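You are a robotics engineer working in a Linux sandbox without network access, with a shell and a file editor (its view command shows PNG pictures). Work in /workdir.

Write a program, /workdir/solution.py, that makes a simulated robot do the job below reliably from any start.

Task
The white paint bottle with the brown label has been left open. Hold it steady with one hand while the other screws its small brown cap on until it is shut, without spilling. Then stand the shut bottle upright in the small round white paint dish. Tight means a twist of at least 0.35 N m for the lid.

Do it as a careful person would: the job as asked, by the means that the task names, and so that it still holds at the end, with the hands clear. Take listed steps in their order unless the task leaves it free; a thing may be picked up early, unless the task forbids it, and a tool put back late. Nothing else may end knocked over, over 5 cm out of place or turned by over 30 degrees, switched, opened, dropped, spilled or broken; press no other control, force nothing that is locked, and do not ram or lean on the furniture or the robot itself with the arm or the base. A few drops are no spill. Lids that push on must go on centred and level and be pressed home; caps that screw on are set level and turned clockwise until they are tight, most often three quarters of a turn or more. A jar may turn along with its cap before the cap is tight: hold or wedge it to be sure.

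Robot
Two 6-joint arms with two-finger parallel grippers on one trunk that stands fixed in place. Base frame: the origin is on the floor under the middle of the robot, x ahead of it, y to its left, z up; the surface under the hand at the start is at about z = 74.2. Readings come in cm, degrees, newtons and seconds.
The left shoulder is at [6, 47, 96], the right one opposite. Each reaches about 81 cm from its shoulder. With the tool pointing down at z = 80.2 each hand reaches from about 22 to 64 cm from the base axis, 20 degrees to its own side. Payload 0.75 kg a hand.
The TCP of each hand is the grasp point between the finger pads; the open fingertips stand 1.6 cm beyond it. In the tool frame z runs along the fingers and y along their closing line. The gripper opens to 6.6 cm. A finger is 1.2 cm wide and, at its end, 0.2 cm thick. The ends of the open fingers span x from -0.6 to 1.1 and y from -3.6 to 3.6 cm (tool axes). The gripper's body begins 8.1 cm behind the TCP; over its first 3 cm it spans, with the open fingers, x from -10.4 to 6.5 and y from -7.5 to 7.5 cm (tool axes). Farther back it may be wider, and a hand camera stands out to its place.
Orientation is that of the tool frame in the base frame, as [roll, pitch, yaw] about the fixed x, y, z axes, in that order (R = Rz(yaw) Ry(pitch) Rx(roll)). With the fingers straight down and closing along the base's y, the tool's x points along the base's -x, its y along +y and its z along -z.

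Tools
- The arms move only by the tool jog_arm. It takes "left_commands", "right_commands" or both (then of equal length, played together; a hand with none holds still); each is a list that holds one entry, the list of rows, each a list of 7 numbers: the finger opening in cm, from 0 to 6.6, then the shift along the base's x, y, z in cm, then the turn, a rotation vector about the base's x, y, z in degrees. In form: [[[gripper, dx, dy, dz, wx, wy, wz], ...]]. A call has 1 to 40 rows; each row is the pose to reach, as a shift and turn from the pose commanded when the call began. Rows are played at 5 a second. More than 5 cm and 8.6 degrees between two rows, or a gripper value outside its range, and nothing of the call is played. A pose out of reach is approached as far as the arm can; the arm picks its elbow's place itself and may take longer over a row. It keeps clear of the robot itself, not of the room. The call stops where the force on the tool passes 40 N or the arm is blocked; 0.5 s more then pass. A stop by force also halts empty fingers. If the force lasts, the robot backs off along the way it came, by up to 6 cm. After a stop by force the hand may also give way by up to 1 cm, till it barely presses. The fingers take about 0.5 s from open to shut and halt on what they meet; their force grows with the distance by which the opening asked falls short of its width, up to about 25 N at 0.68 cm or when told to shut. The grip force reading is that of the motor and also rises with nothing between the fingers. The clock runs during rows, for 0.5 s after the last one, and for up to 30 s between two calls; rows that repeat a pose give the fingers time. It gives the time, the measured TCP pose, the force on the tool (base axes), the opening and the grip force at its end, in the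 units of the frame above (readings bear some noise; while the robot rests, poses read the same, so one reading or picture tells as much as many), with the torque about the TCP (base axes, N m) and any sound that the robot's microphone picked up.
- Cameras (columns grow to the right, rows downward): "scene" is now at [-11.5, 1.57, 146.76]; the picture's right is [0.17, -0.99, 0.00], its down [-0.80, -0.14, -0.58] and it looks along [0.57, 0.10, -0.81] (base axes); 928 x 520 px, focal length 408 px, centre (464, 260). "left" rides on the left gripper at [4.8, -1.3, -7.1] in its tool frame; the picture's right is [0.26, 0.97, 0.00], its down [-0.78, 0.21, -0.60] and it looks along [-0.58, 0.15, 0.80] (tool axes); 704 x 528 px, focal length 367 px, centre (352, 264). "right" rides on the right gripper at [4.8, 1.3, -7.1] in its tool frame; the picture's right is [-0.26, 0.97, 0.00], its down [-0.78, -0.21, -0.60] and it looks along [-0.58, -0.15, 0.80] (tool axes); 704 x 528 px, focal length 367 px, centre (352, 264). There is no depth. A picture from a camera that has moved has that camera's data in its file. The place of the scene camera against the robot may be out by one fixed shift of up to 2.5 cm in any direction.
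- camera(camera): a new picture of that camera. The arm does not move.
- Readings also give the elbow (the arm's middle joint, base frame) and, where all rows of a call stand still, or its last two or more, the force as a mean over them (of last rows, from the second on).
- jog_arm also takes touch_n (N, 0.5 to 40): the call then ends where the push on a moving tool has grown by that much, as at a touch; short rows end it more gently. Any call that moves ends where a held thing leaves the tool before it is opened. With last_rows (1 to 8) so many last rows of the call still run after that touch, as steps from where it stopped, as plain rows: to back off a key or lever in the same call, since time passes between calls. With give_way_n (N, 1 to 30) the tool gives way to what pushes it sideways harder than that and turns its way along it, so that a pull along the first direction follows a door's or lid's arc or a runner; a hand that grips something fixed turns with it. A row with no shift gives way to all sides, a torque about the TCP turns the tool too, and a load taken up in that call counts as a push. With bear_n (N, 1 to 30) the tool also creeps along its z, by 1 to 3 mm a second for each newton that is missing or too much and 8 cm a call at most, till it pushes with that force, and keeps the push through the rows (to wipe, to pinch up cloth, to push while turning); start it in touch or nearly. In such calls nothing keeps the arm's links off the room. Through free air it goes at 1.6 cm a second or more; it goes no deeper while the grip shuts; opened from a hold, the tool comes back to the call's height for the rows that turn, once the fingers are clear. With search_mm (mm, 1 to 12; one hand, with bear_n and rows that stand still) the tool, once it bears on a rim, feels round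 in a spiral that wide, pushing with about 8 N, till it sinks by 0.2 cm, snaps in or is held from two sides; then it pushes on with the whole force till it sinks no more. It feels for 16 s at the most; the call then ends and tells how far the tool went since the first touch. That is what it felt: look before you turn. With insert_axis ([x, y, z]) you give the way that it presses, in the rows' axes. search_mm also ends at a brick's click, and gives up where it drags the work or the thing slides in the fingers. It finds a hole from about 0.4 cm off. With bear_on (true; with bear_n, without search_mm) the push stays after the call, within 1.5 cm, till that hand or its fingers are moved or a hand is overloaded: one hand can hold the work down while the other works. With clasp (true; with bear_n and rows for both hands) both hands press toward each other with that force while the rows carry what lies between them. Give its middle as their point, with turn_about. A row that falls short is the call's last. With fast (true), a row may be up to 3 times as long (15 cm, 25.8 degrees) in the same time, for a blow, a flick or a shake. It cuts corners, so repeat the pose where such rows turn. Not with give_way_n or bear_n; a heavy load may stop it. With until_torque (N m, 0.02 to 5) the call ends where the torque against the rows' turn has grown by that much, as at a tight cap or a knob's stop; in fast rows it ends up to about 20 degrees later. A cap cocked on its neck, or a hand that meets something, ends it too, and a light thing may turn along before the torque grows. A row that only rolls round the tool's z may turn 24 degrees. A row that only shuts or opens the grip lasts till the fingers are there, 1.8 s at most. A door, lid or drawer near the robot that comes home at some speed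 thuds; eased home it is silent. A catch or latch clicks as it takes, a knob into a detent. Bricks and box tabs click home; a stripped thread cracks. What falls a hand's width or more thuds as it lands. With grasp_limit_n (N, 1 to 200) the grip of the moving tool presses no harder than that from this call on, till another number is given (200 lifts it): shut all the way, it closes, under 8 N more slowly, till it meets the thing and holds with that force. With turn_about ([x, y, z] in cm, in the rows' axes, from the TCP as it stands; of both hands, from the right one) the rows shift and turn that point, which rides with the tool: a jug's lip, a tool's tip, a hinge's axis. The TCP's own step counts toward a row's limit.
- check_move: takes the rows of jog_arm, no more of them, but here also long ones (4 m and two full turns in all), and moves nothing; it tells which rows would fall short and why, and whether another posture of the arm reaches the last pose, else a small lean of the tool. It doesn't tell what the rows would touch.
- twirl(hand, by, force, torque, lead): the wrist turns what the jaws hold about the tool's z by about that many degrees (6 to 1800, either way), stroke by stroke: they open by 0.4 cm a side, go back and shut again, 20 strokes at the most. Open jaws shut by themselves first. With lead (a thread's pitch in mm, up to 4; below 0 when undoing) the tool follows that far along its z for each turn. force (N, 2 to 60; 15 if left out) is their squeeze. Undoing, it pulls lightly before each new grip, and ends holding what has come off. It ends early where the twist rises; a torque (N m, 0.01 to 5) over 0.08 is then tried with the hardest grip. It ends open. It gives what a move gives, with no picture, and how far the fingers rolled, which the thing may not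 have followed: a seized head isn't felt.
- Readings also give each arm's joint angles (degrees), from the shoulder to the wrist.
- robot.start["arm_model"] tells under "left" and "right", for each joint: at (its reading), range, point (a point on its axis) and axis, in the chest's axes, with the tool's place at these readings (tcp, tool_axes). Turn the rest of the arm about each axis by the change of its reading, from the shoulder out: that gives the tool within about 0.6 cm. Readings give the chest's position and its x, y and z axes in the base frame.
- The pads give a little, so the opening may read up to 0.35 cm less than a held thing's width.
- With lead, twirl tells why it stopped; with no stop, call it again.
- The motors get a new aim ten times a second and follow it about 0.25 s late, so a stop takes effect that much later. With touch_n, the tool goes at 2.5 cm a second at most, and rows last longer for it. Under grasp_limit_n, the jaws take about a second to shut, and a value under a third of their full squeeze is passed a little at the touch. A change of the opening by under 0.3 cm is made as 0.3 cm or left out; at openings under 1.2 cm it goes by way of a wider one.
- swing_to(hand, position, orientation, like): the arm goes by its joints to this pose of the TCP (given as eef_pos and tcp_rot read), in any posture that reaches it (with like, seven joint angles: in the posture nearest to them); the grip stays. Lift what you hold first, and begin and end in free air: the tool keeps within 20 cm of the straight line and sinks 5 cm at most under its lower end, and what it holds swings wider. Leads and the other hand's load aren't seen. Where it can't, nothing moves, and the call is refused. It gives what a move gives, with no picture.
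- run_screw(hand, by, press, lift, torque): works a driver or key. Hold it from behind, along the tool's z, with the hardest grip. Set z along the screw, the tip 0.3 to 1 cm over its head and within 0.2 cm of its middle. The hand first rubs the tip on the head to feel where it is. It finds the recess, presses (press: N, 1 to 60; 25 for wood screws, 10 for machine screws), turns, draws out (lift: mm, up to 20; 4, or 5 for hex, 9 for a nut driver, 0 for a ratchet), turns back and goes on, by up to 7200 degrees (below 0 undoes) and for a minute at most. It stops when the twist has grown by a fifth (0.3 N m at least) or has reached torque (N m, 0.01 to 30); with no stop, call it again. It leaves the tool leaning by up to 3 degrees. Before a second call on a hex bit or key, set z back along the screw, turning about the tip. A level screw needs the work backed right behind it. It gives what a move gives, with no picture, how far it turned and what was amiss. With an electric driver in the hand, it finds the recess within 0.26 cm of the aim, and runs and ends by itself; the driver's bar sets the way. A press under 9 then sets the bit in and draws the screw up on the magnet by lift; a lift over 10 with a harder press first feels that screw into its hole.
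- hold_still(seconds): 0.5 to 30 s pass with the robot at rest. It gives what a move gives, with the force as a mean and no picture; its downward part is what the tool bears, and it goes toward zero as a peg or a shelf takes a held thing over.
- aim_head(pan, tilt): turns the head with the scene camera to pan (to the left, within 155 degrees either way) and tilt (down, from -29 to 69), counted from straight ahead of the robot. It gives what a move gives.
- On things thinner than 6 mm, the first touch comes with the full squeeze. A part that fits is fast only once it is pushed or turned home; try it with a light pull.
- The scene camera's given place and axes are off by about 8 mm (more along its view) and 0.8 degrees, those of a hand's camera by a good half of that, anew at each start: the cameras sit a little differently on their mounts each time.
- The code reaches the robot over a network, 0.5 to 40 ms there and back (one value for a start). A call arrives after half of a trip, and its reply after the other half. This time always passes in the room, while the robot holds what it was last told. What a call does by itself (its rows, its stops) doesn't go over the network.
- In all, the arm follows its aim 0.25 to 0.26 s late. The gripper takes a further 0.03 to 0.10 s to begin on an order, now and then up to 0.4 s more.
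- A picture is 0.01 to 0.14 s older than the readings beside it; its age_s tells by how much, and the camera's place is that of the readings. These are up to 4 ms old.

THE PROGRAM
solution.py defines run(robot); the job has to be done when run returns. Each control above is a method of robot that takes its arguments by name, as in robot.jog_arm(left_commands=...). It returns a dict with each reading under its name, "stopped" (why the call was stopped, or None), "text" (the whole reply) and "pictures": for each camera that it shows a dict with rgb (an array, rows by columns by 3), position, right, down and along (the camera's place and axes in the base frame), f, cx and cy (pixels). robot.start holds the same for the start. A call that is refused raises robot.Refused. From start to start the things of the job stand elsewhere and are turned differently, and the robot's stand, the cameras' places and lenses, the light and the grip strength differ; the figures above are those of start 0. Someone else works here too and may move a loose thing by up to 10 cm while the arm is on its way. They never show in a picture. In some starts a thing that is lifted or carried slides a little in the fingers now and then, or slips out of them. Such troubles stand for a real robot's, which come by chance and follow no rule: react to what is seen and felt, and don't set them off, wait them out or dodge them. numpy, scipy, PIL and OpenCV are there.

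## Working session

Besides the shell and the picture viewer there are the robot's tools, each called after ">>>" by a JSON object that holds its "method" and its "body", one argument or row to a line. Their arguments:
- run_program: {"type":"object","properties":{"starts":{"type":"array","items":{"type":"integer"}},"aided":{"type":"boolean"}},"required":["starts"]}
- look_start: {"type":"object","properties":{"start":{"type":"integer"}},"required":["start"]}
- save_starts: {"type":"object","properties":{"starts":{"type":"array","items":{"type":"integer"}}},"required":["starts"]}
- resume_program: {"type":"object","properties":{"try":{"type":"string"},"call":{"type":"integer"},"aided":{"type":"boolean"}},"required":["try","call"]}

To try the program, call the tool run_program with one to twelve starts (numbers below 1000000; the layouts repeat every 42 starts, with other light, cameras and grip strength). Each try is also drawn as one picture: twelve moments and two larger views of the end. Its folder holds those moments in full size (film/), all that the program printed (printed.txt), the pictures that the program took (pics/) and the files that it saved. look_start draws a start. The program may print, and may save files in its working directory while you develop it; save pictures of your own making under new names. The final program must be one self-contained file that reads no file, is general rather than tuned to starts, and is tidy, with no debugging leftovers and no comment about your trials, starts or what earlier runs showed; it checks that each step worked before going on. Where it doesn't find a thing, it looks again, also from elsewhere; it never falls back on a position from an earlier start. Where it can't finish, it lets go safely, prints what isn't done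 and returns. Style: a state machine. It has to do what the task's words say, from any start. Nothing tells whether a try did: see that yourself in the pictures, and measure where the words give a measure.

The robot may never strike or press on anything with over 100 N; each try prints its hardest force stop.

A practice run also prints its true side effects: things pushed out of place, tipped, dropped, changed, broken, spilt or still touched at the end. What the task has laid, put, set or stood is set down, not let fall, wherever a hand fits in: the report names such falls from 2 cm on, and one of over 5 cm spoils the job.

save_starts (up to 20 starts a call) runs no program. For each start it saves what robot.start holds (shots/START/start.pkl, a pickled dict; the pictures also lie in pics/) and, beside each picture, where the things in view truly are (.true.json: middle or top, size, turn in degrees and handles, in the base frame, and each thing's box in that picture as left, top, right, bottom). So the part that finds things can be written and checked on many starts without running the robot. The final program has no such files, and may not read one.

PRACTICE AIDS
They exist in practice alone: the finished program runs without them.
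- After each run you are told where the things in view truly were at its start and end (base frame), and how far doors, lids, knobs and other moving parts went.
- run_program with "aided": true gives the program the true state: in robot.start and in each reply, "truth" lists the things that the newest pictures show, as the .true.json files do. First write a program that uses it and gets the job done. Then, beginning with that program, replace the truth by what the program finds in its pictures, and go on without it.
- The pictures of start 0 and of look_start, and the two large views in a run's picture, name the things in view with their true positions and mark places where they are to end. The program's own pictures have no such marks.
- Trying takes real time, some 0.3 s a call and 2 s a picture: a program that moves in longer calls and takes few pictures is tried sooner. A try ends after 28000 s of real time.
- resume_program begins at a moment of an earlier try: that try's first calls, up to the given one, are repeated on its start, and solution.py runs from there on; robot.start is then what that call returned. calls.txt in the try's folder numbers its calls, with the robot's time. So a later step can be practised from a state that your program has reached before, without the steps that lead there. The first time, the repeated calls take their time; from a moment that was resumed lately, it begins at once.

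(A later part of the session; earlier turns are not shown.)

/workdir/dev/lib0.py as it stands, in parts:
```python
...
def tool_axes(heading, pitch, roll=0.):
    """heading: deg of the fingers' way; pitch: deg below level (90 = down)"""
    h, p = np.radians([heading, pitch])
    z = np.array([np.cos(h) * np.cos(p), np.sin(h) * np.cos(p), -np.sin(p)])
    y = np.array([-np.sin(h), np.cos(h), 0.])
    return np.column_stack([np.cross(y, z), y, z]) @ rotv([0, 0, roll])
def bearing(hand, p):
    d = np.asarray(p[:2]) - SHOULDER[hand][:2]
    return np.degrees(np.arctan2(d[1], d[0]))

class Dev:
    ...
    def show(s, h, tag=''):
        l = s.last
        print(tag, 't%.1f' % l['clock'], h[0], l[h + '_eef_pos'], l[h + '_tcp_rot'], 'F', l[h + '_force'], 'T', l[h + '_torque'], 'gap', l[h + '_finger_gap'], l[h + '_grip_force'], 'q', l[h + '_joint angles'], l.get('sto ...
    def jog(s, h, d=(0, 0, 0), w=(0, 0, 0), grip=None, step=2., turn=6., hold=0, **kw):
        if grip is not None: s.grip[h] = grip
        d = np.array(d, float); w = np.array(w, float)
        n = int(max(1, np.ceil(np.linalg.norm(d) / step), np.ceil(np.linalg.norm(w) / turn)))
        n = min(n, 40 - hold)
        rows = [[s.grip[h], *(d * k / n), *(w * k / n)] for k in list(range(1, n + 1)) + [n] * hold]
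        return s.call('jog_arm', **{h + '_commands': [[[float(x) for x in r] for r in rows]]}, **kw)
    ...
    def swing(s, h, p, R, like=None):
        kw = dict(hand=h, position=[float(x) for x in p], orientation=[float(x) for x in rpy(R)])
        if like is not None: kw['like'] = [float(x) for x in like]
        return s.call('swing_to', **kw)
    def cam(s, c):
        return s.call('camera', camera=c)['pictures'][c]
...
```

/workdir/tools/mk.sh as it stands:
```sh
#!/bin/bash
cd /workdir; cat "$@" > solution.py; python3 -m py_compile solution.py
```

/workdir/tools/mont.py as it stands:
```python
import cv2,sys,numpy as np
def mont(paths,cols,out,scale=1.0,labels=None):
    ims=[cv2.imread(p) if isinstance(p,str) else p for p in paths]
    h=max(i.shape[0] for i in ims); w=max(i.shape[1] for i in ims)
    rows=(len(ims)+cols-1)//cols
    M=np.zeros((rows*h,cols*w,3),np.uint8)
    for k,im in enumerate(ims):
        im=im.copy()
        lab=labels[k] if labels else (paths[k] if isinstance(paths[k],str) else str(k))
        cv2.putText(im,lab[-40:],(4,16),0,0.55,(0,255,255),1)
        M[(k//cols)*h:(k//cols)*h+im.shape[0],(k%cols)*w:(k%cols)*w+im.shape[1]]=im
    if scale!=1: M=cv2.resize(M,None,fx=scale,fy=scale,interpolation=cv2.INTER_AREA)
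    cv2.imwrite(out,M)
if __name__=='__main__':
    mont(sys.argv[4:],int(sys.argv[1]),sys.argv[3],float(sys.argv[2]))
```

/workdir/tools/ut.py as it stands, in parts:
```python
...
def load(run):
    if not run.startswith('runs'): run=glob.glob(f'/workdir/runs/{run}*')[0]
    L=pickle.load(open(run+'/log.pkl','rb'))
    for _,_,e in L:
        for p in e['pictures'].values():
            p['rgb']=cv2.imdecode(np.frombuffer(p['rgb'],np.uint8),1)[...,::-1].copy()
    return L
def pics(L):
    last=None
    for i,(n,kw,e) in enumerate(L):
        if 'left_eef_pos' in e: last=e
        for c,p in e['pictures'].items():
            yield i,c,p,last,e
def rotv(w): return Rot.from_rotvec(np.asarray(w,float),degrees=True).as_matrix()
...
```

View /workdir/view/a.png

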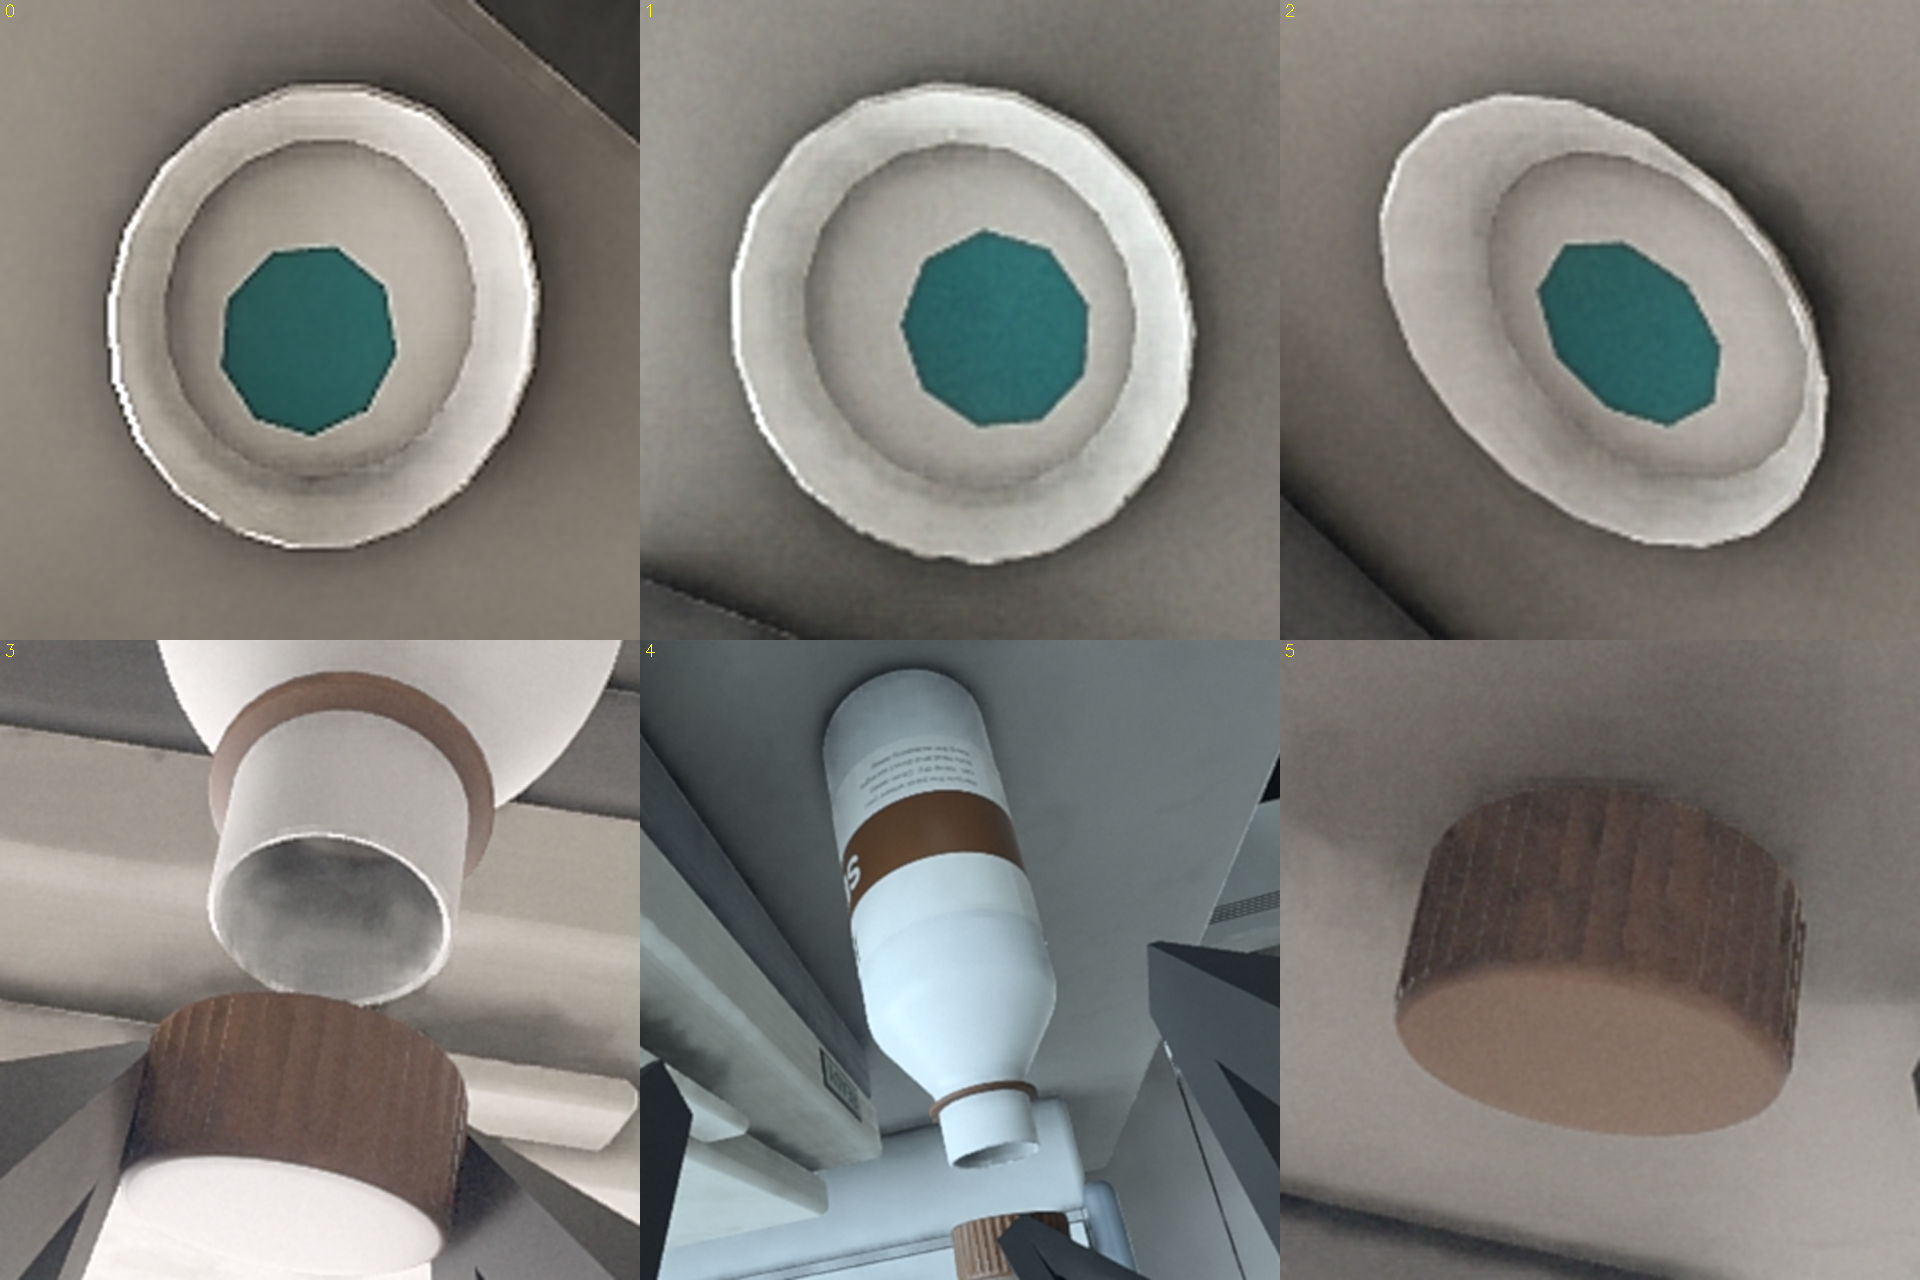

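```bash
cd /workdir; cat > tools/f2.py <<'E'
import sys; sys.path.insert(0,'tools')
from ut import *
from scipy.ndimage import map_coordinates
MOUNT={'left':([4.8,-1.28,-7.15],[-31.161,-23.98,72.436]),'right':([4.8,1.28,-7.15],[-25.676,-33.378,100.794])}
def proj(P,c,v):
    q=(P-MOUNT[c][0]-v[:3])@(rotv(v[3:6])@rotv(MOUNT[c][1])); return np.array([351.5,263.5])+367*q[...,:2]/q[...,2:]
def lines(m,g):
    a,b,sc,sa,ta,th,zt,tc=m; out=[]
    u=np.linspace(.25,3.2,16)[:,None]; w=np.linspace(.2,.8,5)[:,None]
    for s in (-1,1):
        out.append((np.array([-b,s*g,zt])+u*[-sc,s*tc,-1],np.array([-sc,s*tc,-1]),np.array([-1,0,0])))
        out.append((np.array([a,s*(g+th),zt])+u*.85*[sa,s*ta,-1],np.array([sa,s*ta,-1]),np.array([1,0,0])))
        out.append((np.array([a,s*g,zt])+w*[-a-b,0,0],np.array([1,0,0]),np.array([0,0,1])))
    return [np.vstack([np.broadcast_to(o[k],o[0].shape) for o in out]) for k in range(3)]
def normals(P,T,O,c,v):
    uv=proj(P,c,v); t=proj(P+.01*T,c,v)-uv; n=np.c_[t[:,1],-t[:,0]]; n/=np.linalg.norm(n,axis=1)[:,None]
    return uv,n*np.sign(((proj(P+.01*O,c,v)-uv)*n).sum(1))[:,None]
def samp(im,uv): return map_coordinates(im,[uv[...,1],uv[...,0]],order=1,mode='nearest')
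if __name__=='__main__':
    v=np.r_[4.42-4.8,-.01,-6.6+7.15,0,0,0]
    pts={0:(44,527),1:(0,187),3:(532,527),4:(703,345)}
    def f(x):
        m=[.51,.51,x[0],x[1],x[2],.2,1.6,0]; P,T,O=lines(m,3.4); uv,n=normals(P,T,O,'left',v); idx={0:0,1:16,3:37,4:53}
        return [(np.array(pts[k])-uv[idx[k]])@n[idx[k]] for k in pts]
    r=least_squares(f,[.2,.2,.2]); print(r.x,r.fun)
    m=np.array([.51,.51,*r.x,.2,1.6,0]); G=3.4
    data=[]
    gs=np.arange(-1.2,1.21,.08); grid=np.stack(np.meshgrid(gs,gs,gs),-1).reshape(-1,3)
    for s in range(46):
        d=pickle.load(open(f'shots/{s}/start.pkl','rb'))
        for c in MOUNT:
            im=np.sqrt(d['pictures'][c]['rgb'].mean(2).astype('f4')); P,T,O=lines(m,G)
            uv,n=normals(P,T,O,c,np.zeros(6)); U=proj(P[None]-grid[:,None],c,np.zeros(6))
            b=cv2.GaussianBlur(im,(0,0),2); sc=np.clip(samp(b,U+2.5*n)-samp(b,U-2.5*n),-.3,1).mean(1)
            data.append([s,c,cv2.GaussianBlur(im,(0,0),.8),np.r_[grid[sc.argmax()],0,0,0],sc.max()])
    for it,span in enumerate((6,4,3,2,2)):
        P,T,O=lines(m,G); obs=[]
        for s,c,im,v,_ in data:
            uv,n=normals(P,T,O,c,v); k=np.arange(-span,span+.1,.25)
            pr=samp(im,uv[:,None]+(k[:,None]+.7)*n[:,None])-samp(im,uv[:,None]+(k[:,None]-.7)*n[:,None])
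            ok=(pr.max(1)>.6)&(uv>4).all(1)&(uv<[700,524]).all(1); obs.append((uv+k[pr.argmax(1)][:,None]*n,n,ok))
        def res(m,i,v):
            t,n,ok=obs[i]; return ((proj(lines(m,G)[0],data[i][1],v)-t)*n).sum(1)*ok
        from scipy.sparse import lil_matrix
        N=len(data); nr=len(P)+6; S=lil_matrix((N*nr,8+6*N)); S[:,:8]=1
        for i in range(N): S[i*nr:(i+1)*nr,8+6*i:14+6*i]=1
        def f(x):
            mm=x[:8].copy(); mm[6]=1.6
            Pm=lines(mm,G)[0]
            return np.concatenate([np.r_[((proj(Pm,data[i][1],x[8+6*i:14+6*i])-obs[i][0])*obs[i][1]).sum(1)*obs[i][2],x[8+6*i:14+6*i]*[.3,.3,.3,.5,.5,.5]] for i in range(N)])
        r=least_squares(f,np.r_[m,np.concatenate([d[3] for d in data])],jac_sparsity=S,loss='soft_l1',f_scale=.5,x_scale='jac',max_nfev=25)
        m=r.x[:8]; V=r.x[8:].reshape(-1,6)
        for d,v in zip(data,V): d[3]=v
        R=r.fun.reshape(N,-1)[:,:-6]; ok=np.array([o[2] for o in obs])
        print(it,m.round(3).tolist(),'mean',V.mean(0),'std',V.std(0),'rms',np.median(np.abs(R[ok]))*1.48,ok.mean())
    print('left',V[0::2].mean(0),'right',V[1::2].mean(0)); print(np.array([np.median(R[ok[:,j],j]) if ok[:,j].any() else 0 for j in range(len(P))]))
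    print(np.abs(V).max(0), np.sort([d[4] for d in data]))
E
time python3 tools/f2.py
```

```text
[0.15 0.25 0.29] [-11.58   0.     9.38  -0.  ]
0 [0.517, 0.467, 0.267, 0.238, 0.322, 0.182, 1.6, 0.051] mean [-0.48 -0.15  0.49  0.   -0.1  -0.47] std [0.4  0.31 0.69 0.76 0.36 0.8 ] rms 0.2764499047706722 0.8119858989424207
1 [0.57, 0.442, 0.279, 0.236, 0.322, 0.094, 1.6, 0.056] mean [-0.47 -0.16  0.47 -0.06 -0.02 -0.52] std [0.39 0.36 0.73 0.88 0.47 1.23] rms 0.2627481330869651 0.8212397179788484
2 [0.611, 0.403, 0.28, 0.237, 0.319, 0.09, 1.6, 0.057] mean [-0.43 -0.18  0.49 -0.12 -0.03 -0.68] std [0.39 0.32 0.72 0.88 0.43 0.86] rms 0.28712457099204775 0.8222679200940071
3 [0.698, 0.322, 0.274, 0.239, 0.313, 0.065, 1.6, 0.053] mean [-0.35 -0.18  0.49 -0.12 -0.02 -0.68] std [0.39 0.37 0.75 0.86 0.47 1.18] rms 0.3032973404533389 0.8219741480611046
4 [0.732, 0.279, 0.278, 0.238, 0.315, 0.093, 1.6, 0.056] mean [-0.31 -0.19  0.49 -0.15 -0.02 -0.74] std [0.39 0.33 0.73 0.86 0.45 0.84] rms 0.2825855628914581 0.8215334900117509
left [-0.49 -0.13  0.86  0.54 -0.06 -0.81] right [-0.13 -0.26  0.13 -0.84  0.02 -0.67]
[ 0.04  0.02  0.23  0.17  0.09  0.04  0.08  0.01  0.01  0.    0.   -0.    0.01  0.02 -0.02 -0.06 -0.02 -0.05 -0.06 -0.03 -0.01 -0.02 -0.01 -0.    0.01 -0.    0.02  0.02  0.    0.    0.08  0.08  0.01
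 -0.11 -0.36 -0.49 -0.52 -0.32 -0.23 -0.21 -0.01 -0.01 -0.01 -0.02 -0.01 -0.01  0.01 -0.    0.    0.    0.03  0.02  0.06  0.05  0.03  0.03  0.03  0.04  0.03  0.03  0.01  0.01 -0.03  0.   -0.03 -0.07
 -0.08 -0.04 -0.1   0.57  0.69  0.46  0.44  0.42]
[1.13 0.9  1.96 2.44 1.29 3.04] [0.49 0.5  0.56 0.56 0.58 0.59 0.59 0.6  0.6  0.61 0.61 0.62 0.63 0.63 0.63 0.64 0.64 0.65 0.65 0.65 0.66 0.66 0.66 0.66 0.66 0.67 0.67 0.67 0.67 0.68 0.69 0.69 0.71 0.72 0.72 0.72 0.73 0.73 0.74
 0.75 0.75 0.75 0.76 0.77 0.78 0.78 0.79 0.8  0.8  0.81 0.82 0.86 0.86 0.86 0.87 0.87 0.88 0.88 0.88 0.88 0.89 0.89 0.89 0.89 0.89 0.9  0.9  0.9  0.9  0.9  0.9  0.91 0.91 0.91 0.91 0.92 0.92 0.92
 0.92 0.93 0.93 0.93 0.94 0.94 0.95 0.95 0.97 0.97 0.97 0.98 0.99 0.99]
real	0m26.772s
user	0m23.821s
sys	0m3.103s
```

```bash
cd /workdir; cat > dev/e8.py <<'E'
def body(D):
    for h, y in (('left', 25), ('right', -25)):
        p = np.array([50., y, 118]); D.swing(h, p, tool_axes(bearing(h, p), -15), like=[bearing(h, p) * (-1 if h == 'left' else 1), 0, 0, 100, 0, -30, 0]); D.show(h)
        for g in (6.6, 5, 3.3, 1.6, 0, 6.6):
            D.jog(h, grip=g, hold=5); D.cam(h); print(D.last[h + '_finger_gap'], end=' ')
E
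tools/mk.sh dev/lib0.py dev/arm0.py dev/e8.py
```

```text
(no output)
```

>>> {"method": "run_program", "body": {
  "starts": [2,3],
  "aided": true
}}

```text
start 2: the program crashed; ended at 0 s after 1 calls; force stops 0; side effects: none; picture: runs/014_start2/film.png
truly, at the start (base frame, cm): sepia wash bottle middle [48.0, -1.9, 82.6], turned -117.0 degrees; paint dish middle [35.7, -15.3, 75.4], turned 37.0 degrees; flatbed scanner scan button middle [36.9, -29.8, 83.5], slid to -0.0 (shut 0.0, open 0.2); lid middle [50.9, 5.7, 75.0], turned -45.0 degrees; scanner lid middle [64.3, -31.7, 85.0], turned to -0.0 degrees (shut 0.0, open 80.0)
truly, at the end (base frame, cm): sepia wash bottle middle [48.0, -1.9, 82.6], turned -117.0 degrees; paint dish middle [35.7, -15.3, 75.4], turned 37.0 degrees; flatbed scanner scan button middle [36.9, -29.8, 83.5], slid to -0.0 (shut 0.0, open 0.2); lid middle [50.9, 5.7, 75.0], turned -45.0 degrees; scanner lid middle [64.3, -31.7, 85.0], turned to -0.0 degrees (shut 0.0, open 80.0)
truly, parts that move: flatbed scanner scan button slides from 0 (shut) to 2 (open) mm: -0 at the start, -0 to -0 on the way, -0 at the end; scanner lid turns from 0 (shut) to 80 (open) degrees: -0 at the start, -0 to -0 on the way, -0 at the end
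Traceback (most recent call last):
  File "solution.py", line 100, in run
    body(D)
    ~~~~^^^
  File "solution.py", line 192, in body
    p = np.array([50., y, 118]); D.swing(h, p, tool_axes(bearing(h, p), -15), like=[bearing(h, p) * (-1 if h == 'left' else 1), 0, 0, 100, 0, -30, 0]); D.show(h)
                                 ~~~~~~~^^^^^^^^^^^^^^^^^^^^^^^^^^^^^^^^^^^^^^^^^^^^^^^^^^^^^^^^^^^^^^^^^^^^^^^^^^^^^^^^^^^^^^^^^^^^^^^^^^^^^^^^^^^^^^
  File "solution.py", line 66, in swing
    return s.call('swing_to', **kw)
           ~~~~~~^^^^^^^^^^^^^^^^^^
  File "solution.py", line 37, in call
    rep = getattr(s.r, name)(**kw)
Refused: it found no way there; nothing moved

start 3: the program crashed; ended at 0 s after 1 calls; force stops 0; side effects: none; picture: runs/014_start3/film.png
truly, at the start (base frame, cm): sepia wash bottle middle [38.3, -0.2, 82.6], turned -14.0 degrees; paint dish middle [29.2, -18.7, 75.4], turned -85.0 degrees; flatbed scanner scan button middle [40.4, -26.3, 83.5], slid to -0.0 (shut 0.0, open 0.2); scanner lid middle [67.8, -28.2, 85.0], turned to -0.0 degrees (shut 0.0, open 80.0); lid middle [54.4, 9.2, 75.0], turned -45.0 degrees
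truly, at the end (base frame, cm): sepia wash bottle middle [38.3, -0.2, 82.6], turned -14.0 degrees; paint dish middle [29.2, -18.7, 75.4], turned -85.0 degrees; flatbed scanner scan button middle [40.4, -26.3, 83.5], slid to -0.0 (shut 0.0, open 0.2); scanner lid middle [67.8, -28.2, 85.0], turned to -0.0 degrees (shut 0.0, open 80.0); lid middle [54.4, 9.2, 75.0], turned -45.0 degrees
truly, parts that move: flatbed scanner scan button slides from 0 (shut) to 2 (open) mm: -0 at the start, -0 to -0 on the way, -0 at the end; scanner lid turns from 0 (shut) to 80 (open) degrees: -0 at the start, -0 to -0 on the way, -0 at the end
Traceback (most recent call last):
  File "solution.py", line 100, in run
    body(D)
    ~~~~^^^
  File "solution.py", line 192, in body
    p = np.array([50., y, 118]); D.swing(h, p, tool_axes(bearing(h, p), -15), like=[bearing(h, p) * (-1 if h == 'left' else 1), 0, 0, 100, 0, -30, 0]); D.show(h)
                                 ~~~~~~~^^^^^^^^^^^^^^^^^^^^^^^^^^^^^^^^^^^^^^^^^^^^^^^^^^^^^^^^^^^^^^^^^^^^^^^^^^^^^^^^^^^^^^^^^^^^^^^^^^^^^^^^^^^^^^
  File "solution.py", line 66, in swing
    return s.call('swing_to', **kw)
           ~~~~~~^^^^^^^^^^^^^^^^^^
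  File "solution.py", line 37, in call
    rep = getattr(s.r, name)(**kw)
Refused: it found no way there; nothing moved
```

```bash
mkdir -p /workdir/src; cd /workdir; cat > src/a_head.py <<'E'
"""Screw the cap on the paint bottle and stand the bottle in the paint dish.

The left hand brings the bottle to a spot that both arms reach, sets the cap on its neck and
holds it; the right hand screws the cap tight and lifts the bottle into the dish. All things
are found in pictures, and every grasp is steered by the camera of the hand that makes it.
Lengths are in cm and angles in degrees, in the base frame unless a name says otherwise.
"""
from collections import namedtuple

import cv2
import numpy as np
from scipy.ndimage import map_coordinates
from scipy.optimize import least_squares
from scipy.spatial.transform import Rotation

UP = np.array([0., 0., 1.])
TABLE = 74.2

BOTTLE_RADIUS, BOTTLE_HEIGHT = 3.1, 16.8
CAP_RADIUS, CAP_HEIGHT = 1.7, 1.6
DISH_RADIUS, DISH_HEIGHT, DISH_FLOOR = 4.96, 2.3, .6

OPEN = 6.6
FINGERTIP = 1.6


class Setback(Exception):
    """A step did not work; it may be tried again."""


# ---------------------------------------------------------------- geometry

def unit(vector):
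    return vector / np.maximum(np.linalg.norm(vector, axis=-1, keepdims=True), 1e-9)


def turn(rotation_vector):
    return cv2.Rodrigues(np.radians(np.asarray(rotation_vector, float)))[0]


def turn_of(matrix):
    return Rotation.from_matrix(matrix).as_rotvec(degrees=True)


def axes_of(roll_pitch_yaw):
    roll, pitch, yaw = roll_pitch_yaw
    return turn([0, 0, yaw]) @ turn([0, pitch, 0]) @ turn([roll, 0, 0])


def squared_up(columns):
    """The rotation matrix nearest to three rounded axes."""
    left, _, right = np.linalg.svd(np.column_stack(columns))
    return left @ right


def at_height(point, z):
    return np.array([point[0], point[1], z], float)


def level_distance(a, b):
    return np.linalg.norm(np.asarray(a)[..., :2] - np.asarray(b)[..., :2], axis=-1)


def angle_between(a, b):
    return np.degrees(np.arccos(np.clip(unit(a) @ unit(b), -1, 1)))


def pitched(pitch):
    """Where 'up' lies in the tool frame when the fingers point this far below level."""
    return np.array([-np.cos(np.radians(pitch)), 0., -np.sin(np.radians(pitch))])

E
cat > src/c_arm.py <<'E'

# ---------------------------------------------------------------- arms

class Arm:
    """One arm. Poses are a tool point, the direction of 'up' in the tool frame and the wrist's roll."""

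    JOINTS = [0, 1, 3, 4, 5, 6]

    def __init__(self, rig, side):
        self.rig, self.side = rig, side
        model, chest = rig.readings['arm_model'][side], np.array(rig.readings['chest position'])
        self.model_joints = np.array(model['at'])[self.JOINTS]
        self.pivots = np.array(model['point'])[self.JOINTS] + chest
        self.hinges = unit(np.array(model['axis'], float)[self.JOINTS])
        self.model_tcp = np.array(model['tcp']) + chest
        self.model_axes = squared_up(model['tool_axes'])
        self.shoulder = self.pivots[1]
        self.skew = np.eye(3)
        self.mount = np.zeros(6)
        self.opening = OPEN
        self.aim = None
        # Each joint comes to rest between these two offsets from its command (sag and friction).
        self.rising = np.array([-.22, .3, -.05, -.15, -.3, -.22])
        self.falling = np.array([.22, 2.4, 1., .15, .15, .22])

    def read(self, name):
        return np.array(self.rig.readings[f'{self.side}_{name}'], float)

    def forward(self, joints):
        """The TCP and the tool's axes as the motors tell them."""
        rotation, shift = np.eye(3), np.zeros(3)
        for hinge, pivot, angle in zip(self.hinges, self.pivots, joints - self.model_joints):
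            step = turn(hinge * angle)
            shift = shift + rotation @ (pivot - step @ pivot)
            rotation = rotation @ step
        return rotation @ self.model_tcp + shift, rotation @ self.model_axes

    def pose(self, joints=None):
        """The TCP and the tool's true axes."""
        joints = self.joints() if joints is None else joints
        tcp, axes = self.forward(joints)
        roll = turn([0, 0, joints[5]])
        return tcp, axes @ roll.T @ self.skew @ roll

    def joints(self):
        """The joint readings, refined by the finer reading of the tool's pose."""
        rough = self.read('joint angles')[self.JOINTS]
        tcp, axes = self.read('eef_pos'), axes_of(self.read('tcp_rot'))

        def misfit(joints):
            point, frame = self.forward(joints)
            return np.r_[5 * (point - tcp), .7 * turn_of(frame @ axes.T), joints - rough]
        return newton(misfit, rough, steps=1)

    def point(self, offset=(0, 0, 0)):
        tcp, axes = self.pose()
        return tcp + axes @ offset

    def solve(self, target, up, roll, offset, seed):
        """Joints for a pose; the heading is left free, so that the forearm hardly has to roll."""
        def misfit(joints):
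            tcp, axes = self.pose(joints)
            return np.r_[tcp + axes @ offset - target, 30 * (axes.T @ UP - up), .015 * joints[3], .005 * (joints[5] - roll)]
        joints = newton(misfit, seed, steps=12)
        if np.linalg.norm(misfit(joints)[:3]) > .1 or joints[2] < 20:
            raise Setback(f'the {self.side} arm does not reach {np.round(target)}')
        return joints

    def swing(self, target, pitch):
        """Go to a pose by the robot's own planning, which also makes the commanded pose known."""
        self.aim = self.solve(target, pitched(pitch), 0, np.zeros(3), self.joints())
        tcp, axes = self.forward(self.aim)
        self.rig.call('swing_to', hand=self.side, position=tcp.tolist(),
                      orientation=Rotation.from_matrix(axes).as_euler('xyz', degrees=True).tolist())

    def play(self, commands):
        for first in range(0, len(commands), 40):
            batch = commands[first:first + 40]
            tcp, axes = self.forward(self.aim)
            rows = [[self.opening, *(point - tcp).tolist(), *turn_of(frame @ axes.T).tolist()]
                    for point, frame in map(self.forward, batch)]
            stopped = self.rig.call('jog_arm', **{f'{self.side}_commands': [rows]})['stopped']
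            self.aim = self.joints() if stopped else batch[-1]
            if stopped:
                raise Setback(f'the {self.side} arm was stopped: {stopped}')

    def follow(self, path, learn=True):
        """Run through joint positions, leading each joint by its sag and friction."""
        start = last = self.joints()
        way, middle, commands = np.zeros(6), (self.rising + self.falling) / 2, []
        for joints in path:
            moving = np.abs(joints - last) > .02
            way, last = np.where(moving, np.sign(joints - last), way), np.where(moving, joints, last)
            commands.append(joints - np.select([way > 0, way < 0], [self.rising, self.falling], middle))
        self.play(commands + commands[-1:] * 2 + [path[-1] - middle])
        if learn:
            error = np.clip(self.joints() - path[-1], -1.5, 1.5)
            self.rising = self.rising + error * np.select([way > 0, way < 0], [.7, .3], .3)
            self.falling = np.maximum(self.falling + error * np.select([way > 0, way < 0], [.3, .7], .3), self.rising + .15)

    def move(self, target, up=None, roll=0., offset=(0, 0, 0), step=2., within=None, learn=True):
        """Bring a point of the tool to the target in a straight line; with `within`, correct until it is that near."""
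        for _ in range(5):
            joints = self.joints()
            tcp, axes = self.pose(joints)
            start, start_up, start_roll = tcp + axes @ offset, axes.T @ UP, joints[5]
            up = start_up if up is None else up
            rows = max(np.linalg.norm(target - start) / step, angle_between(up, start_up) / 3, abs(roll - start_roll) / 6)
            path = []
            for share in (1 - np.cos(np.linspace(0, np.pi, int(1.5 * rows) + 2)[1:])) / 2:
                joints = self.solve(start + share * (target - start), unit(start_up + share * (up - start_up)),
                                    start_roll + share * (roll - start_roll), np.asarray(offset, float), joints)
                path.append(joints)
            self.follow(path, learn)
            if within is None or np.linalg.norm((self.point(offset) - target) * [1, 1, .4]) < within:
                return

    def grip(self, opening):
        """Open or shut the fingers; gives the gap that they come to."""
        self.opening = float(opening)
        self.play([self.aim] * 5)
        return float(self.read('finger_gap'))


def newton(misfit, start, steps):
    """Least squares for a small, nearly linear problem."""
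    values = np.array(start, float)
    for _ in range(steps):
        error = misfit(values)
        slopes = np.column_stack([(misfit(values + nudge) - error) / 1e-3 for nudge in 1e-3 * np.eye(len(values))])
        change = np.linalg.lstsq(slopes, -error, rcond=None)[0]
        values += change / max(1, np.abs(change).max() / 15)
        if np.abs(change).max() < 2e-3:
            break
    return values

E
cat > dev/log.py <<'E'


# ---- development wrapper
import pickle, warnings
warnings.filterwarnings('ignore')
np.set_printoptions(precision=2, suppress=True, linewidth=200)
class Logged:
    def __init__(s, robot):
        s.r = robot; s.start = robot.start; s.Refused = robot.Refused; s.log = []; s.truth = {}; s.notes = []
        s.note('start', {}, robot.start)
    def note(s, name, kw, rep):
        for t in rep.get('truth', []) or []:
            if isinstance(t, dict): s.truth[t['name']] = t
        e = {k: v for k, v in rep.items() if k != 'pictures'}
        e['pictures'] = {c: dict(p) for c, p in (rep.get('pictures') or {}).items()}
        s.log.append((name, kw, e))
    def __getattr__(s, name):
        def f(**kw):
            rep = getattr(s.r, name)(**kw); s.note(name, kw, rep); return rep
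        return f
    def save(s):
        for _, _, e in s.log:
            for p in e['pictures'].values():
                if not isinstance(p['rgb'], bytes): p['rgb'] = cv2.imencode('.jpg', p['rgb'][..., ::-1], [cv2.IMWRITE_JPEG_QUALITY, 98, cv2.IMWRITE_JPEG_SAMPLING_FACTOR, cv2.IMWRITE_JPEG_SAMPLING_FACTOR_444])[1].tobytes()
        pickle.dump(s.log, open('log.pkl', 'wb')); pickle.dump(s.notes, open('notes.pkl', 'wb'))
LOG = None
_follow = Arm.follow
def _logged_follow(self, path, learn=True):
    q0 = self.joints(); lo, hi = self.rising.copy(), self.falling.copy()
    _follow(self, path, learn)
    LOG.notes.append(('follow', len(LOG.log) - 1, self.side, q0, np.array(path), self.joints(), lo, hi, learn, self.forward(self.joints())[0] - self.forward(path[-1])[0]))
Arm.follow = _logged_follow
_run = run
def run(robot):
    global LOG
    LOG = Logged(robot)
    try:
        _run(LOG)
    finally:
        LOG.save()
E
cat > dev/e8.py <<'E'
class Rig:
    def __init__(s, robot): s.robot = robot; s.readings = dict(robot.start)
    def call(s, name, **kw):
        r = getattr(s.robot, name)(**kw); s.readings.update(r); return r
def run(robot):
    rig = Rig(robot)
    for h, y in (('left', 25), ('right', -25)):
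        A = Arm(rig, h); print(A.shoulder)
        A.swing(np.array([34., y, 108]), 80)
        A.move(np.array([50., y, 116]), pitched(-12)); print(A.read('joint angles'), A.point())
        for g in (6.6, 5, 3.3, 1.6, 0, 6.6):
            print(A.grip(g), end=' '); rig.call('camera', camera=h)
        A.move(np.array([40., y, 100]), pitched(58), within=.05); print(A.read('joint angles'), A.point())
E
tools/mk.sh src/a_head.py src/c_arm.py dev/e8.py dev/log.py
```

```text
(no output)
```

>>> {"method": "run_program", "body": {
  "starts": [2,3],
  "aided": true
}}

```text
start 2: the program ran to its end; ended at 72 s after 38 calls; force stops 0; side effects: none; picture: runs/015_start2/film.png
truly, at the start (base frame, cm): sepia wash bottle middle [48.0, -1.9, 82.6], turned -117.0 degrees; paint dish middle [35.7, -15.3, 75.4], turned 37.0 degrees; flatbed scanner scan button middle [36.9, -29.8, 83.5], slid to -0.0 (shut 0.0, open 0.2); lid middle [50.9, 5.7, 75.0], turned -45.0 degrees; scanner lid middle [64.3, -31.7, 85.0], turned to -0.0 degrees (shut 0.0, open 80.0)
truly, at the end (base frame, cm): sepia wash bottle middle [48.0, -1.9, 82.6], turned -117.0 degrees; paint dish middle [35.7, -15.3, 75.4], turned 37.0 degrees; flatbed scanner scan button middle [36.9, -29.8, 83.5], slid to -0.0 (shut 0.0, open 0.2); scanner lid middle [64.3, -31.7, 85.0], turned to -0.0 degrees (shut 0.0, open 80.0); lid middle [50.9, 5.7, 75.0], turned -45.0 degrees
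truly, parts that move: flatbed scanner scan button slides from 0 (shut) to 2 (open) mm: -0 at the start, -0 to -0 on the way, -0 at the end; scanner lid turns from 0 (shut) to 80 (open) degrees: -0 at the start, -0 to -0 on the way, -0 at the end
[ 5.99 47.   96.  ]
[ 26.4  -5.    0.  123.7  -0.3 -40.7   0.2] [ 50.02  25.06 116.11]
6.59 5.0 3.31 1.58 0.0 6.59 [ 32.9  -8.5   0.  117.1  -0.2  39.4   0.1] [ 39.99  25.04 100.08]
[  5.99 -47.    96.  ]
[ 26.5  -5.    0.  123.7  -0.1 -40.6  -0.2] [ 49.99 -25.03 116.2 ]
6.59 5.0 3.31 1.58 0.0 6.59 [ 32.8  -8.4   0.  117.1   0.7  39.3  -0.7] [ 39.98 -24.94  99.99]

start 3: the program ran to its end; ended at 66 s after 34 calls; force stops 0; side effects: none; picture: runs/015_start3/film.png
truly, at the start (base frame, cm): sepia wash bottle middle [38.3, -0.2, 82.6], turned -14.0 degrees; paint dish middle [29.2, -18.7, 75.4], turned -85.0 degrees; flatbed scanner scan button middle [40.4, -26.3, 83.5], slid to -0.0 (shut 0.0, open 0.2); scanner lid middle [67.8, -28.2, 85.0], turned to -0.0 degrees (shut 0.0, open 80.0); lid middle [54.4, 9.2, 75.0], turned -45.0 degrees
truly, at the end (base frame, cm): sepia wash bottle middle [38.3, -0.2, 82.6], turned -14.0 degrees; paint dish middle [29.2, -18.7, 75.4], turned -85.0 degrees; flatbed scanner scan button middle [40.4, -26.3, 83.5], slid to -0.0 (shut 0.0, open 0.2); scanner lid middle [67.8, -28.2, 85.0], turned to -0.0 degrees (shut 0.0, open 80.0); lid middle [54.4, 9.2, 75.0], turned -45.0 degrees
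truly, parts that move: flatbed scanner scan button slides from 0 (shut) to 2 (open) mm: -0 at the start, -0 to -0 on the way, -0 at the end; scanner lid turns from 0 (shut) to 80 (open) degrees: -0 at the start, -0 to -0 on the way, -0 at the end
[ 6.01 47.01 95.98]
[ 26.5  -5.2   0.  123.4   0.3 -40.4  -0.2] [ 50.01  25.09 116.5 ]
6.6 5.0 3.3 1.6 0.0 6.56 [ 33.   -8.3   0.  116.8  -0.4  39.8   0.2] [ 40.    24.99 100.01]
[  6.01 -46.99  95.98]
[ 26.4  -5.1   0.  123.6  -0.1 -40.6   0.1] [ 50.01 -25.11 116.27]
6.6 5.0 3.3 1.6 0.0 6.6 [ 32.8  -8.4   0.  117.2   0.2  39.2  -0.6] [ 40.03 -25.01  99.93]
```

```bash
cd /workdir; python3 - <<'E'
import sys; sys.path.insert(0,'tools')
from ut import *
L=load('015_start2')
ims=[];lab=[]
for i,c,p,last,e in pics(L):
    if i>0:
        ims.append((255*(p['rgb'][...,::-1]/255.)**.7).astype(np.uint8)); lab.append(f"{i} {c} {last[c+'_finger_gap']}")
mont([ims[k] for k in (0,2,4,6,8,10)],3,'view/a.png',.92,[lab[k] for k in (0,2,4,6,8,10)])
print([(n[:3],len(kw.get('left_commands',kw.get('right_commands',[[]]))[0]),e.get('clock')) for n,kw,e in L])
E
```

```text
[('sta', 0, 0.0), ('swi', 0, 1.4), ('jog', 40, 10.1), ('jog', 11, 12.8), ('jog', 5, 14.3), ('cam', 0, None), ('jog', 5, 16.1), ('cam', 0, None), ('jog', 5, 17.9), ('cam', 0, None), ('jog', 5, 19.6), ('cam', 0, None), ('jog', 5, 21.2), ('cam', 0, None), ('jog', 5, 24.1), ('cam', 0, None), ('jog', 39, 32.6), ('jog', 4, 33.9), ('jog', 4, 35.2), ('swi', 0, 36.6), ('jog', 40, 45.5), ('jog', 10, 48.0), ('jog', 5, 49.5), ('cam', 0, None), ('jog', 5, 51.1), ('cam', 0, None), ('jog', 5, 52.9), ('cam', 0, None), ('jog', 5, 54.6), ('cam', 0, None), ('jog', 5, 56.4), ('cam', 0, None), ('jog', 5, 58.4), ('cam', 0, None), ('jog', 38, 66.6), ('jog', 4, 68.2), ('jog', 4, 69.5), ('jog', 4,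 70.8), ('jog', 4, 72.2)]
```

View /workdir/view/a.png

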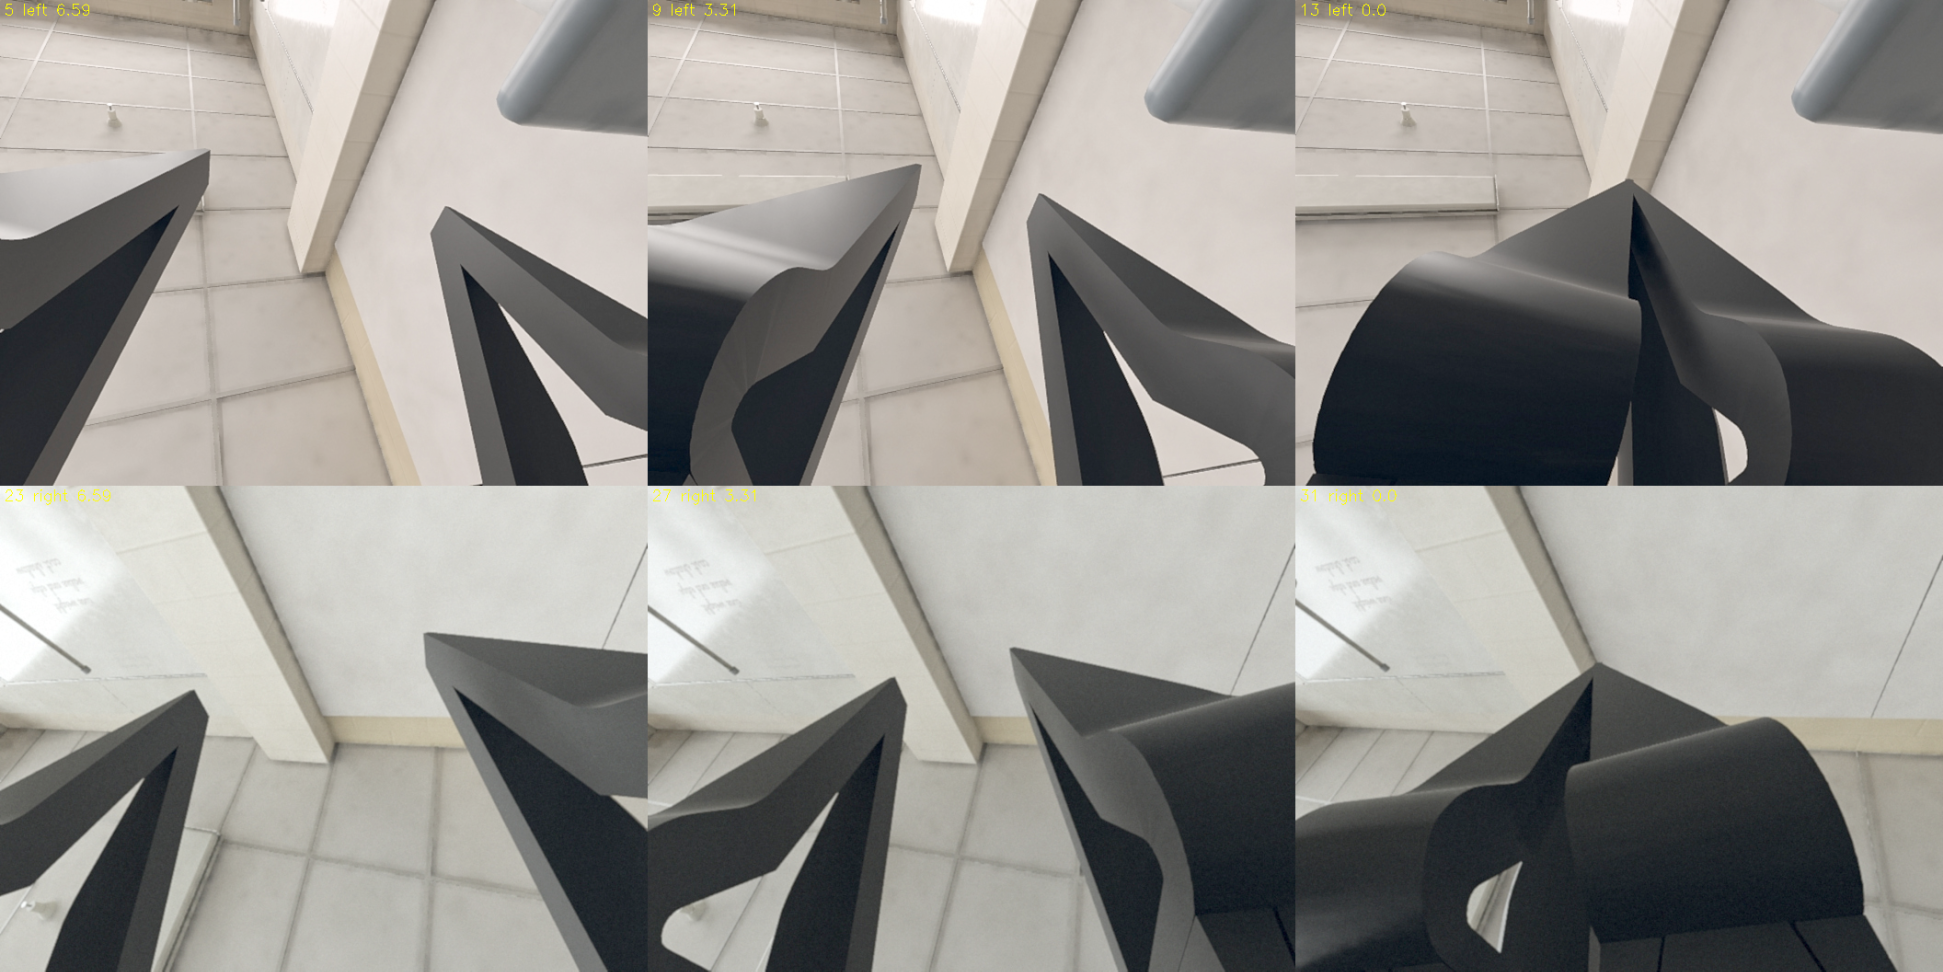

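```bash
cd /workdir; cat > tools/f3.py <<'E'
import sys; sys.path.insert(0,'tools')
from f2 import *
def lines(m,gap):
    a,b,sc,sa,ta,th,zt,tc,g0=m; out=[]; g=gap/2+g0
    u=np.linspace(.25,3.2,16)[:,None]; w=np.linspace(.2,.8,5)[:,None]
    for s in (-1,1):
        out.append((np.array([-b,s*g,zt])+u*[-sc,s*tc,-1],np.array([-sc,s*tc,-1]),np.array([-1,0,0])))
        out.append((np.array([a,s*(g+th),zt])+u*.8*[sa,s*ta,-1],np.array([sa,s*ta,-1]),np.array([1,0,0])))
        out.append((np.array([a,s*g,zt])+w*[-a-b,0,0],np.array([1,0,0]),np.array([0,-s,0])))
    return [np.vstack([np.broadcast_to(o[k],o[0].shape) for o in out]) for k in range(3)]
gs=np.arange(-1.4,1.41,.08); grid=np.stack(np.meshgrid(gs,gs,gs),-1).reshape(-1,3)
def coarse(im,c,m,gap):
    P,T,O=lines(m,gap); uv,n=normals(P,T,O,c,np.zeros(6)); U=proj(P[None]-grid[:,None],c,np.zeros(6))
    b=cv2.GaussianBlur(im,(0,0),2); sc=np.clip(samp(b,U+2.5*n)-samp(b,U-2.5*n),-.3,1.5).mean(1)
    return np.r_[grid[sc.argmax()],0,0,0]
def snap(im,c,m,gap,v,span):
    P,T,O=lines(m,gap); uv,n=normals(P,T,O,c,v); k=np.arange(-span,span+.1,.1)
    pr=samp(im,uv[:,None]+(k[:,None]+.9)*n[:,None])-samp(im,uv[:,None]+(k[:,None]-.9)*n[:,None])
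    ok=(pr.max(1)>.8)&(uv>4).all(1)&(uv<[700,524]).all(1); return (uv+k[pr.argmax(1)][:,None]*n,n,ok)
def gray(p): return cv2.GaussianBlur(np.sqrt(p['rgb'].mean(2).astype('f4')),(0,0),.8)
if __name__=='__main__':
    m=np.array([.5,.5,.275,.237,.32,.15,1.6,.055,0.]); cams=[]
    for run in ('015_start2','015_start3'):
        L=load(run)
        for c in MOUNT:
            ps=[(gray(p),last[c+'_finger_gap']) for i,cc,p,last,e in pics(L) if cc==c and i>0 and last[c+'_finger_gap']>3]
            cams.append([c,ps,coarse(ps[0][0],c,m,6.6)])
    for span in (10,6,4,2,2):
        obs=[[snap(im,c,m,gap,v,span) for im,gap in ps] for c,ps,v in cams]
        def f(x):
            mm=x[:9].copy(); mm[6]=1.6; mm[1]=mm[0]; o=[]
            for i,(c,ps,_) in enumerate(cams):
                v=x[9+6*i:15+6*i]
                for (im,gap),(t,n,ok) in zip(ps,obs[i]): o.append(((proj(lines(mm,gap)[0],c,v)-t)*n).sum(1)*ok)
                o.append(v*[.3,.3,.3,1,1,1])
            return np.concatenate(o)
        r=least_squares(f,np.r_[m,np.concatenate([c[2] for c in cams])],loss='soft_l1',f_scale=.5)
        m=r.x[:9]; m[1]=m[0]
        for i,c in enumerate(cams): c[2]=r.x[9+6*i:15+6*i]
        print(m.round(3).tolist(),np.median(np.abs(r.fun[r.fun!=0]))*1.48,np.mean(np.abs(r.fun)>1))
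    for c in cams: print(c[0],c[2])
    V=[]
    for s in range(46):
        d=pickle.load(open(f'shots/{s}/start.pkl','rb'))
        for c in MOUNT:
            im=gray(d['pictures'][c]); v=coarse(im,c,m,6.6); P=lines(m,6.6)[0]
            for span in (5,3,2):
                t,n,ok=snap(im,c,m,6.6,v,span)
                r=least_squares(lambda v:np.r_[((proj(P,c,v)-t)*n).sum(1)*ok,v*[.3,.3,.3,1,1,1]],v,loss='arctan',f_scale=1); v=r.x
            V.append(np.r_[v,np.mean(ok&(np.abs(r.fun[:-6])<.7))])
    V=np.array(V); g=V[:,6]>.7
    for k in (0,1): W=V[k::2][g[k::2]]; print(len(W),W.mean(0),W.std(0),np.abs(W).max(0))
E
time python3 tools/f3.py
```

```text
[0.488, 0.488, 0.35, 0.211, 0.41, 0.18, 6.886, 0.094, 0.003] 0.33928513343884403 0.0802980132450331
[-4.343, -4.343, 1.164, 0.211, 0.41, 0.18, 6.886, 0.157, -0.614] 0.39370174403355873 0.011589403973509934
[-2.607, -2.607, 1.705, -1.919, 2.462, -1.912, 6.86, 0.278, -0.795] 1.4148143180804393 0.06291390728476821
[-1.707, -1.707, 3.903, -1.647, 2.099, -3.347, 6.86, 0.661, -0.803] 0.7236949100731687 0.026490066225165563
[-3.123, -3.123, 0.195, 1.187, -0.972, -0.354, 6.805, -0.023, -0.65] 0.8632385603022771 0.0380794701986755
left [  0.88   0.87 -16.35   3.55   0.13  -0.42]
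right [  0.16  -1.4  -12.98  -0.07   0.07  -0.06]
left [  0.75   0.94 -15.04   0.56  -0.61  -0.38]
right [  1.5   -1.08 -10.32   0.44   0.28  -0.  ]/workdir/tools/f3.py:52: RuntimeWarning: Mean of empty slice.
  for k in (0,1): W=V[k::2][g[k::2]]; print(len(W),W.mean(0),W.std(0),np.abs(W).max(0))
numpy/_core/_methods.py:136: RuntimeWarning: invalid value encountered in divide
  ret = um.true_divide(
numpy/_core/_methods.py:222: RuntimeWarning: Degrees of freedom <= 0 for slice
  ret = _var(a, axis=axis, dtype=dtype, out=out, ddof=ddof,
numpy/_core/_methods.py:180: RuntimeWarning: invalid value encountered in divide
  arrmean = um.true_divide(arrmean, div, out=arrmean,
numpy/_core/_methods.py:211: RuntimeWarning: invalid value encountered in divide
  ret = um.true_divide(
Traceback (most recent call last):
  File "/workdir/tools/f3.py", line 52, in <module>
    for k in (0,1): W=V[k::2][g[k::2]]; print(len(W),W.mean(0),W.std(0),np.abs(W).max(0))
                                                                        ~~~~~~~~~~~~~^^^
ValueError: zero-size array to reduction operation maximum which has no identity

real	0m42.239s
user	0m48.054s
sys	0m4.273s
```

```bash
cd /workdir; sed -i 's/m=r.x\[:9\]; m\[1\]=m\[0\]/m=r.x[:9].copy(); m[1]=m[0]; m[6]=1.6/' tools/f3.py; time python3 tools/f3.py
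```

```text
[0.488, 0.488, 0.35, 0.211, 0.41, 0.18, 1.6, 0.094, 0.003] 0.33928513343884403 0.0802980132450331
[0.487, 0.487, 0.355, 0.205, 0.424, 0.209, 1.6, 0.096, -0.001] 0.2497576161809231 0.039735099337748346
[0.485, 0.485, 0.356, 0.204, 0.423, 0.213, 1.6, 0.096, -0.003] 0.20921584649219638 0.014900662251655629
[0.484, 0.484, 0.358, 0.204, 0.424, 0.218, 1.6, 0.097, -0.004] 0.19686827031284546 0.004966887417218543
[0.483, 0.483, 0.359, 0.203, 0.425, 0.225, 1.6, 0.098, -0.004] 0.17579943351616745 0.0041390728476821195
left [-0.36 -0.06  0.4  -0.2  -0.29  0.2 ]
right [-0.51  0.29  0.17 -0.23  0.32 -0.24]
left [-0.53  0.27  0.23 -0.31  0.14 -0.38]
right [-0.5   0.17  0.46  0.04 -0.19 -0.31]
12 [-0.6  -0.22  0.95 -0.24  0.11 -0.79  0.77] [0.4  0.44 0.47 0.35 0.33 0.69 0.04] [1.3  0.83 1.61 0.89 0.88 1.97 0.82]
37 [-0.45 -0.08  0.4  -0.06  0.1  -0.27  0.86] [0.38 0.3  0.55 0.46 0.28 0.7  0.06] [1.43 0.83 1.62 1.17 0.75 1.65 1.  ]
real	0m35.375s
user	0m32.619s
sys	0m4.736s
```

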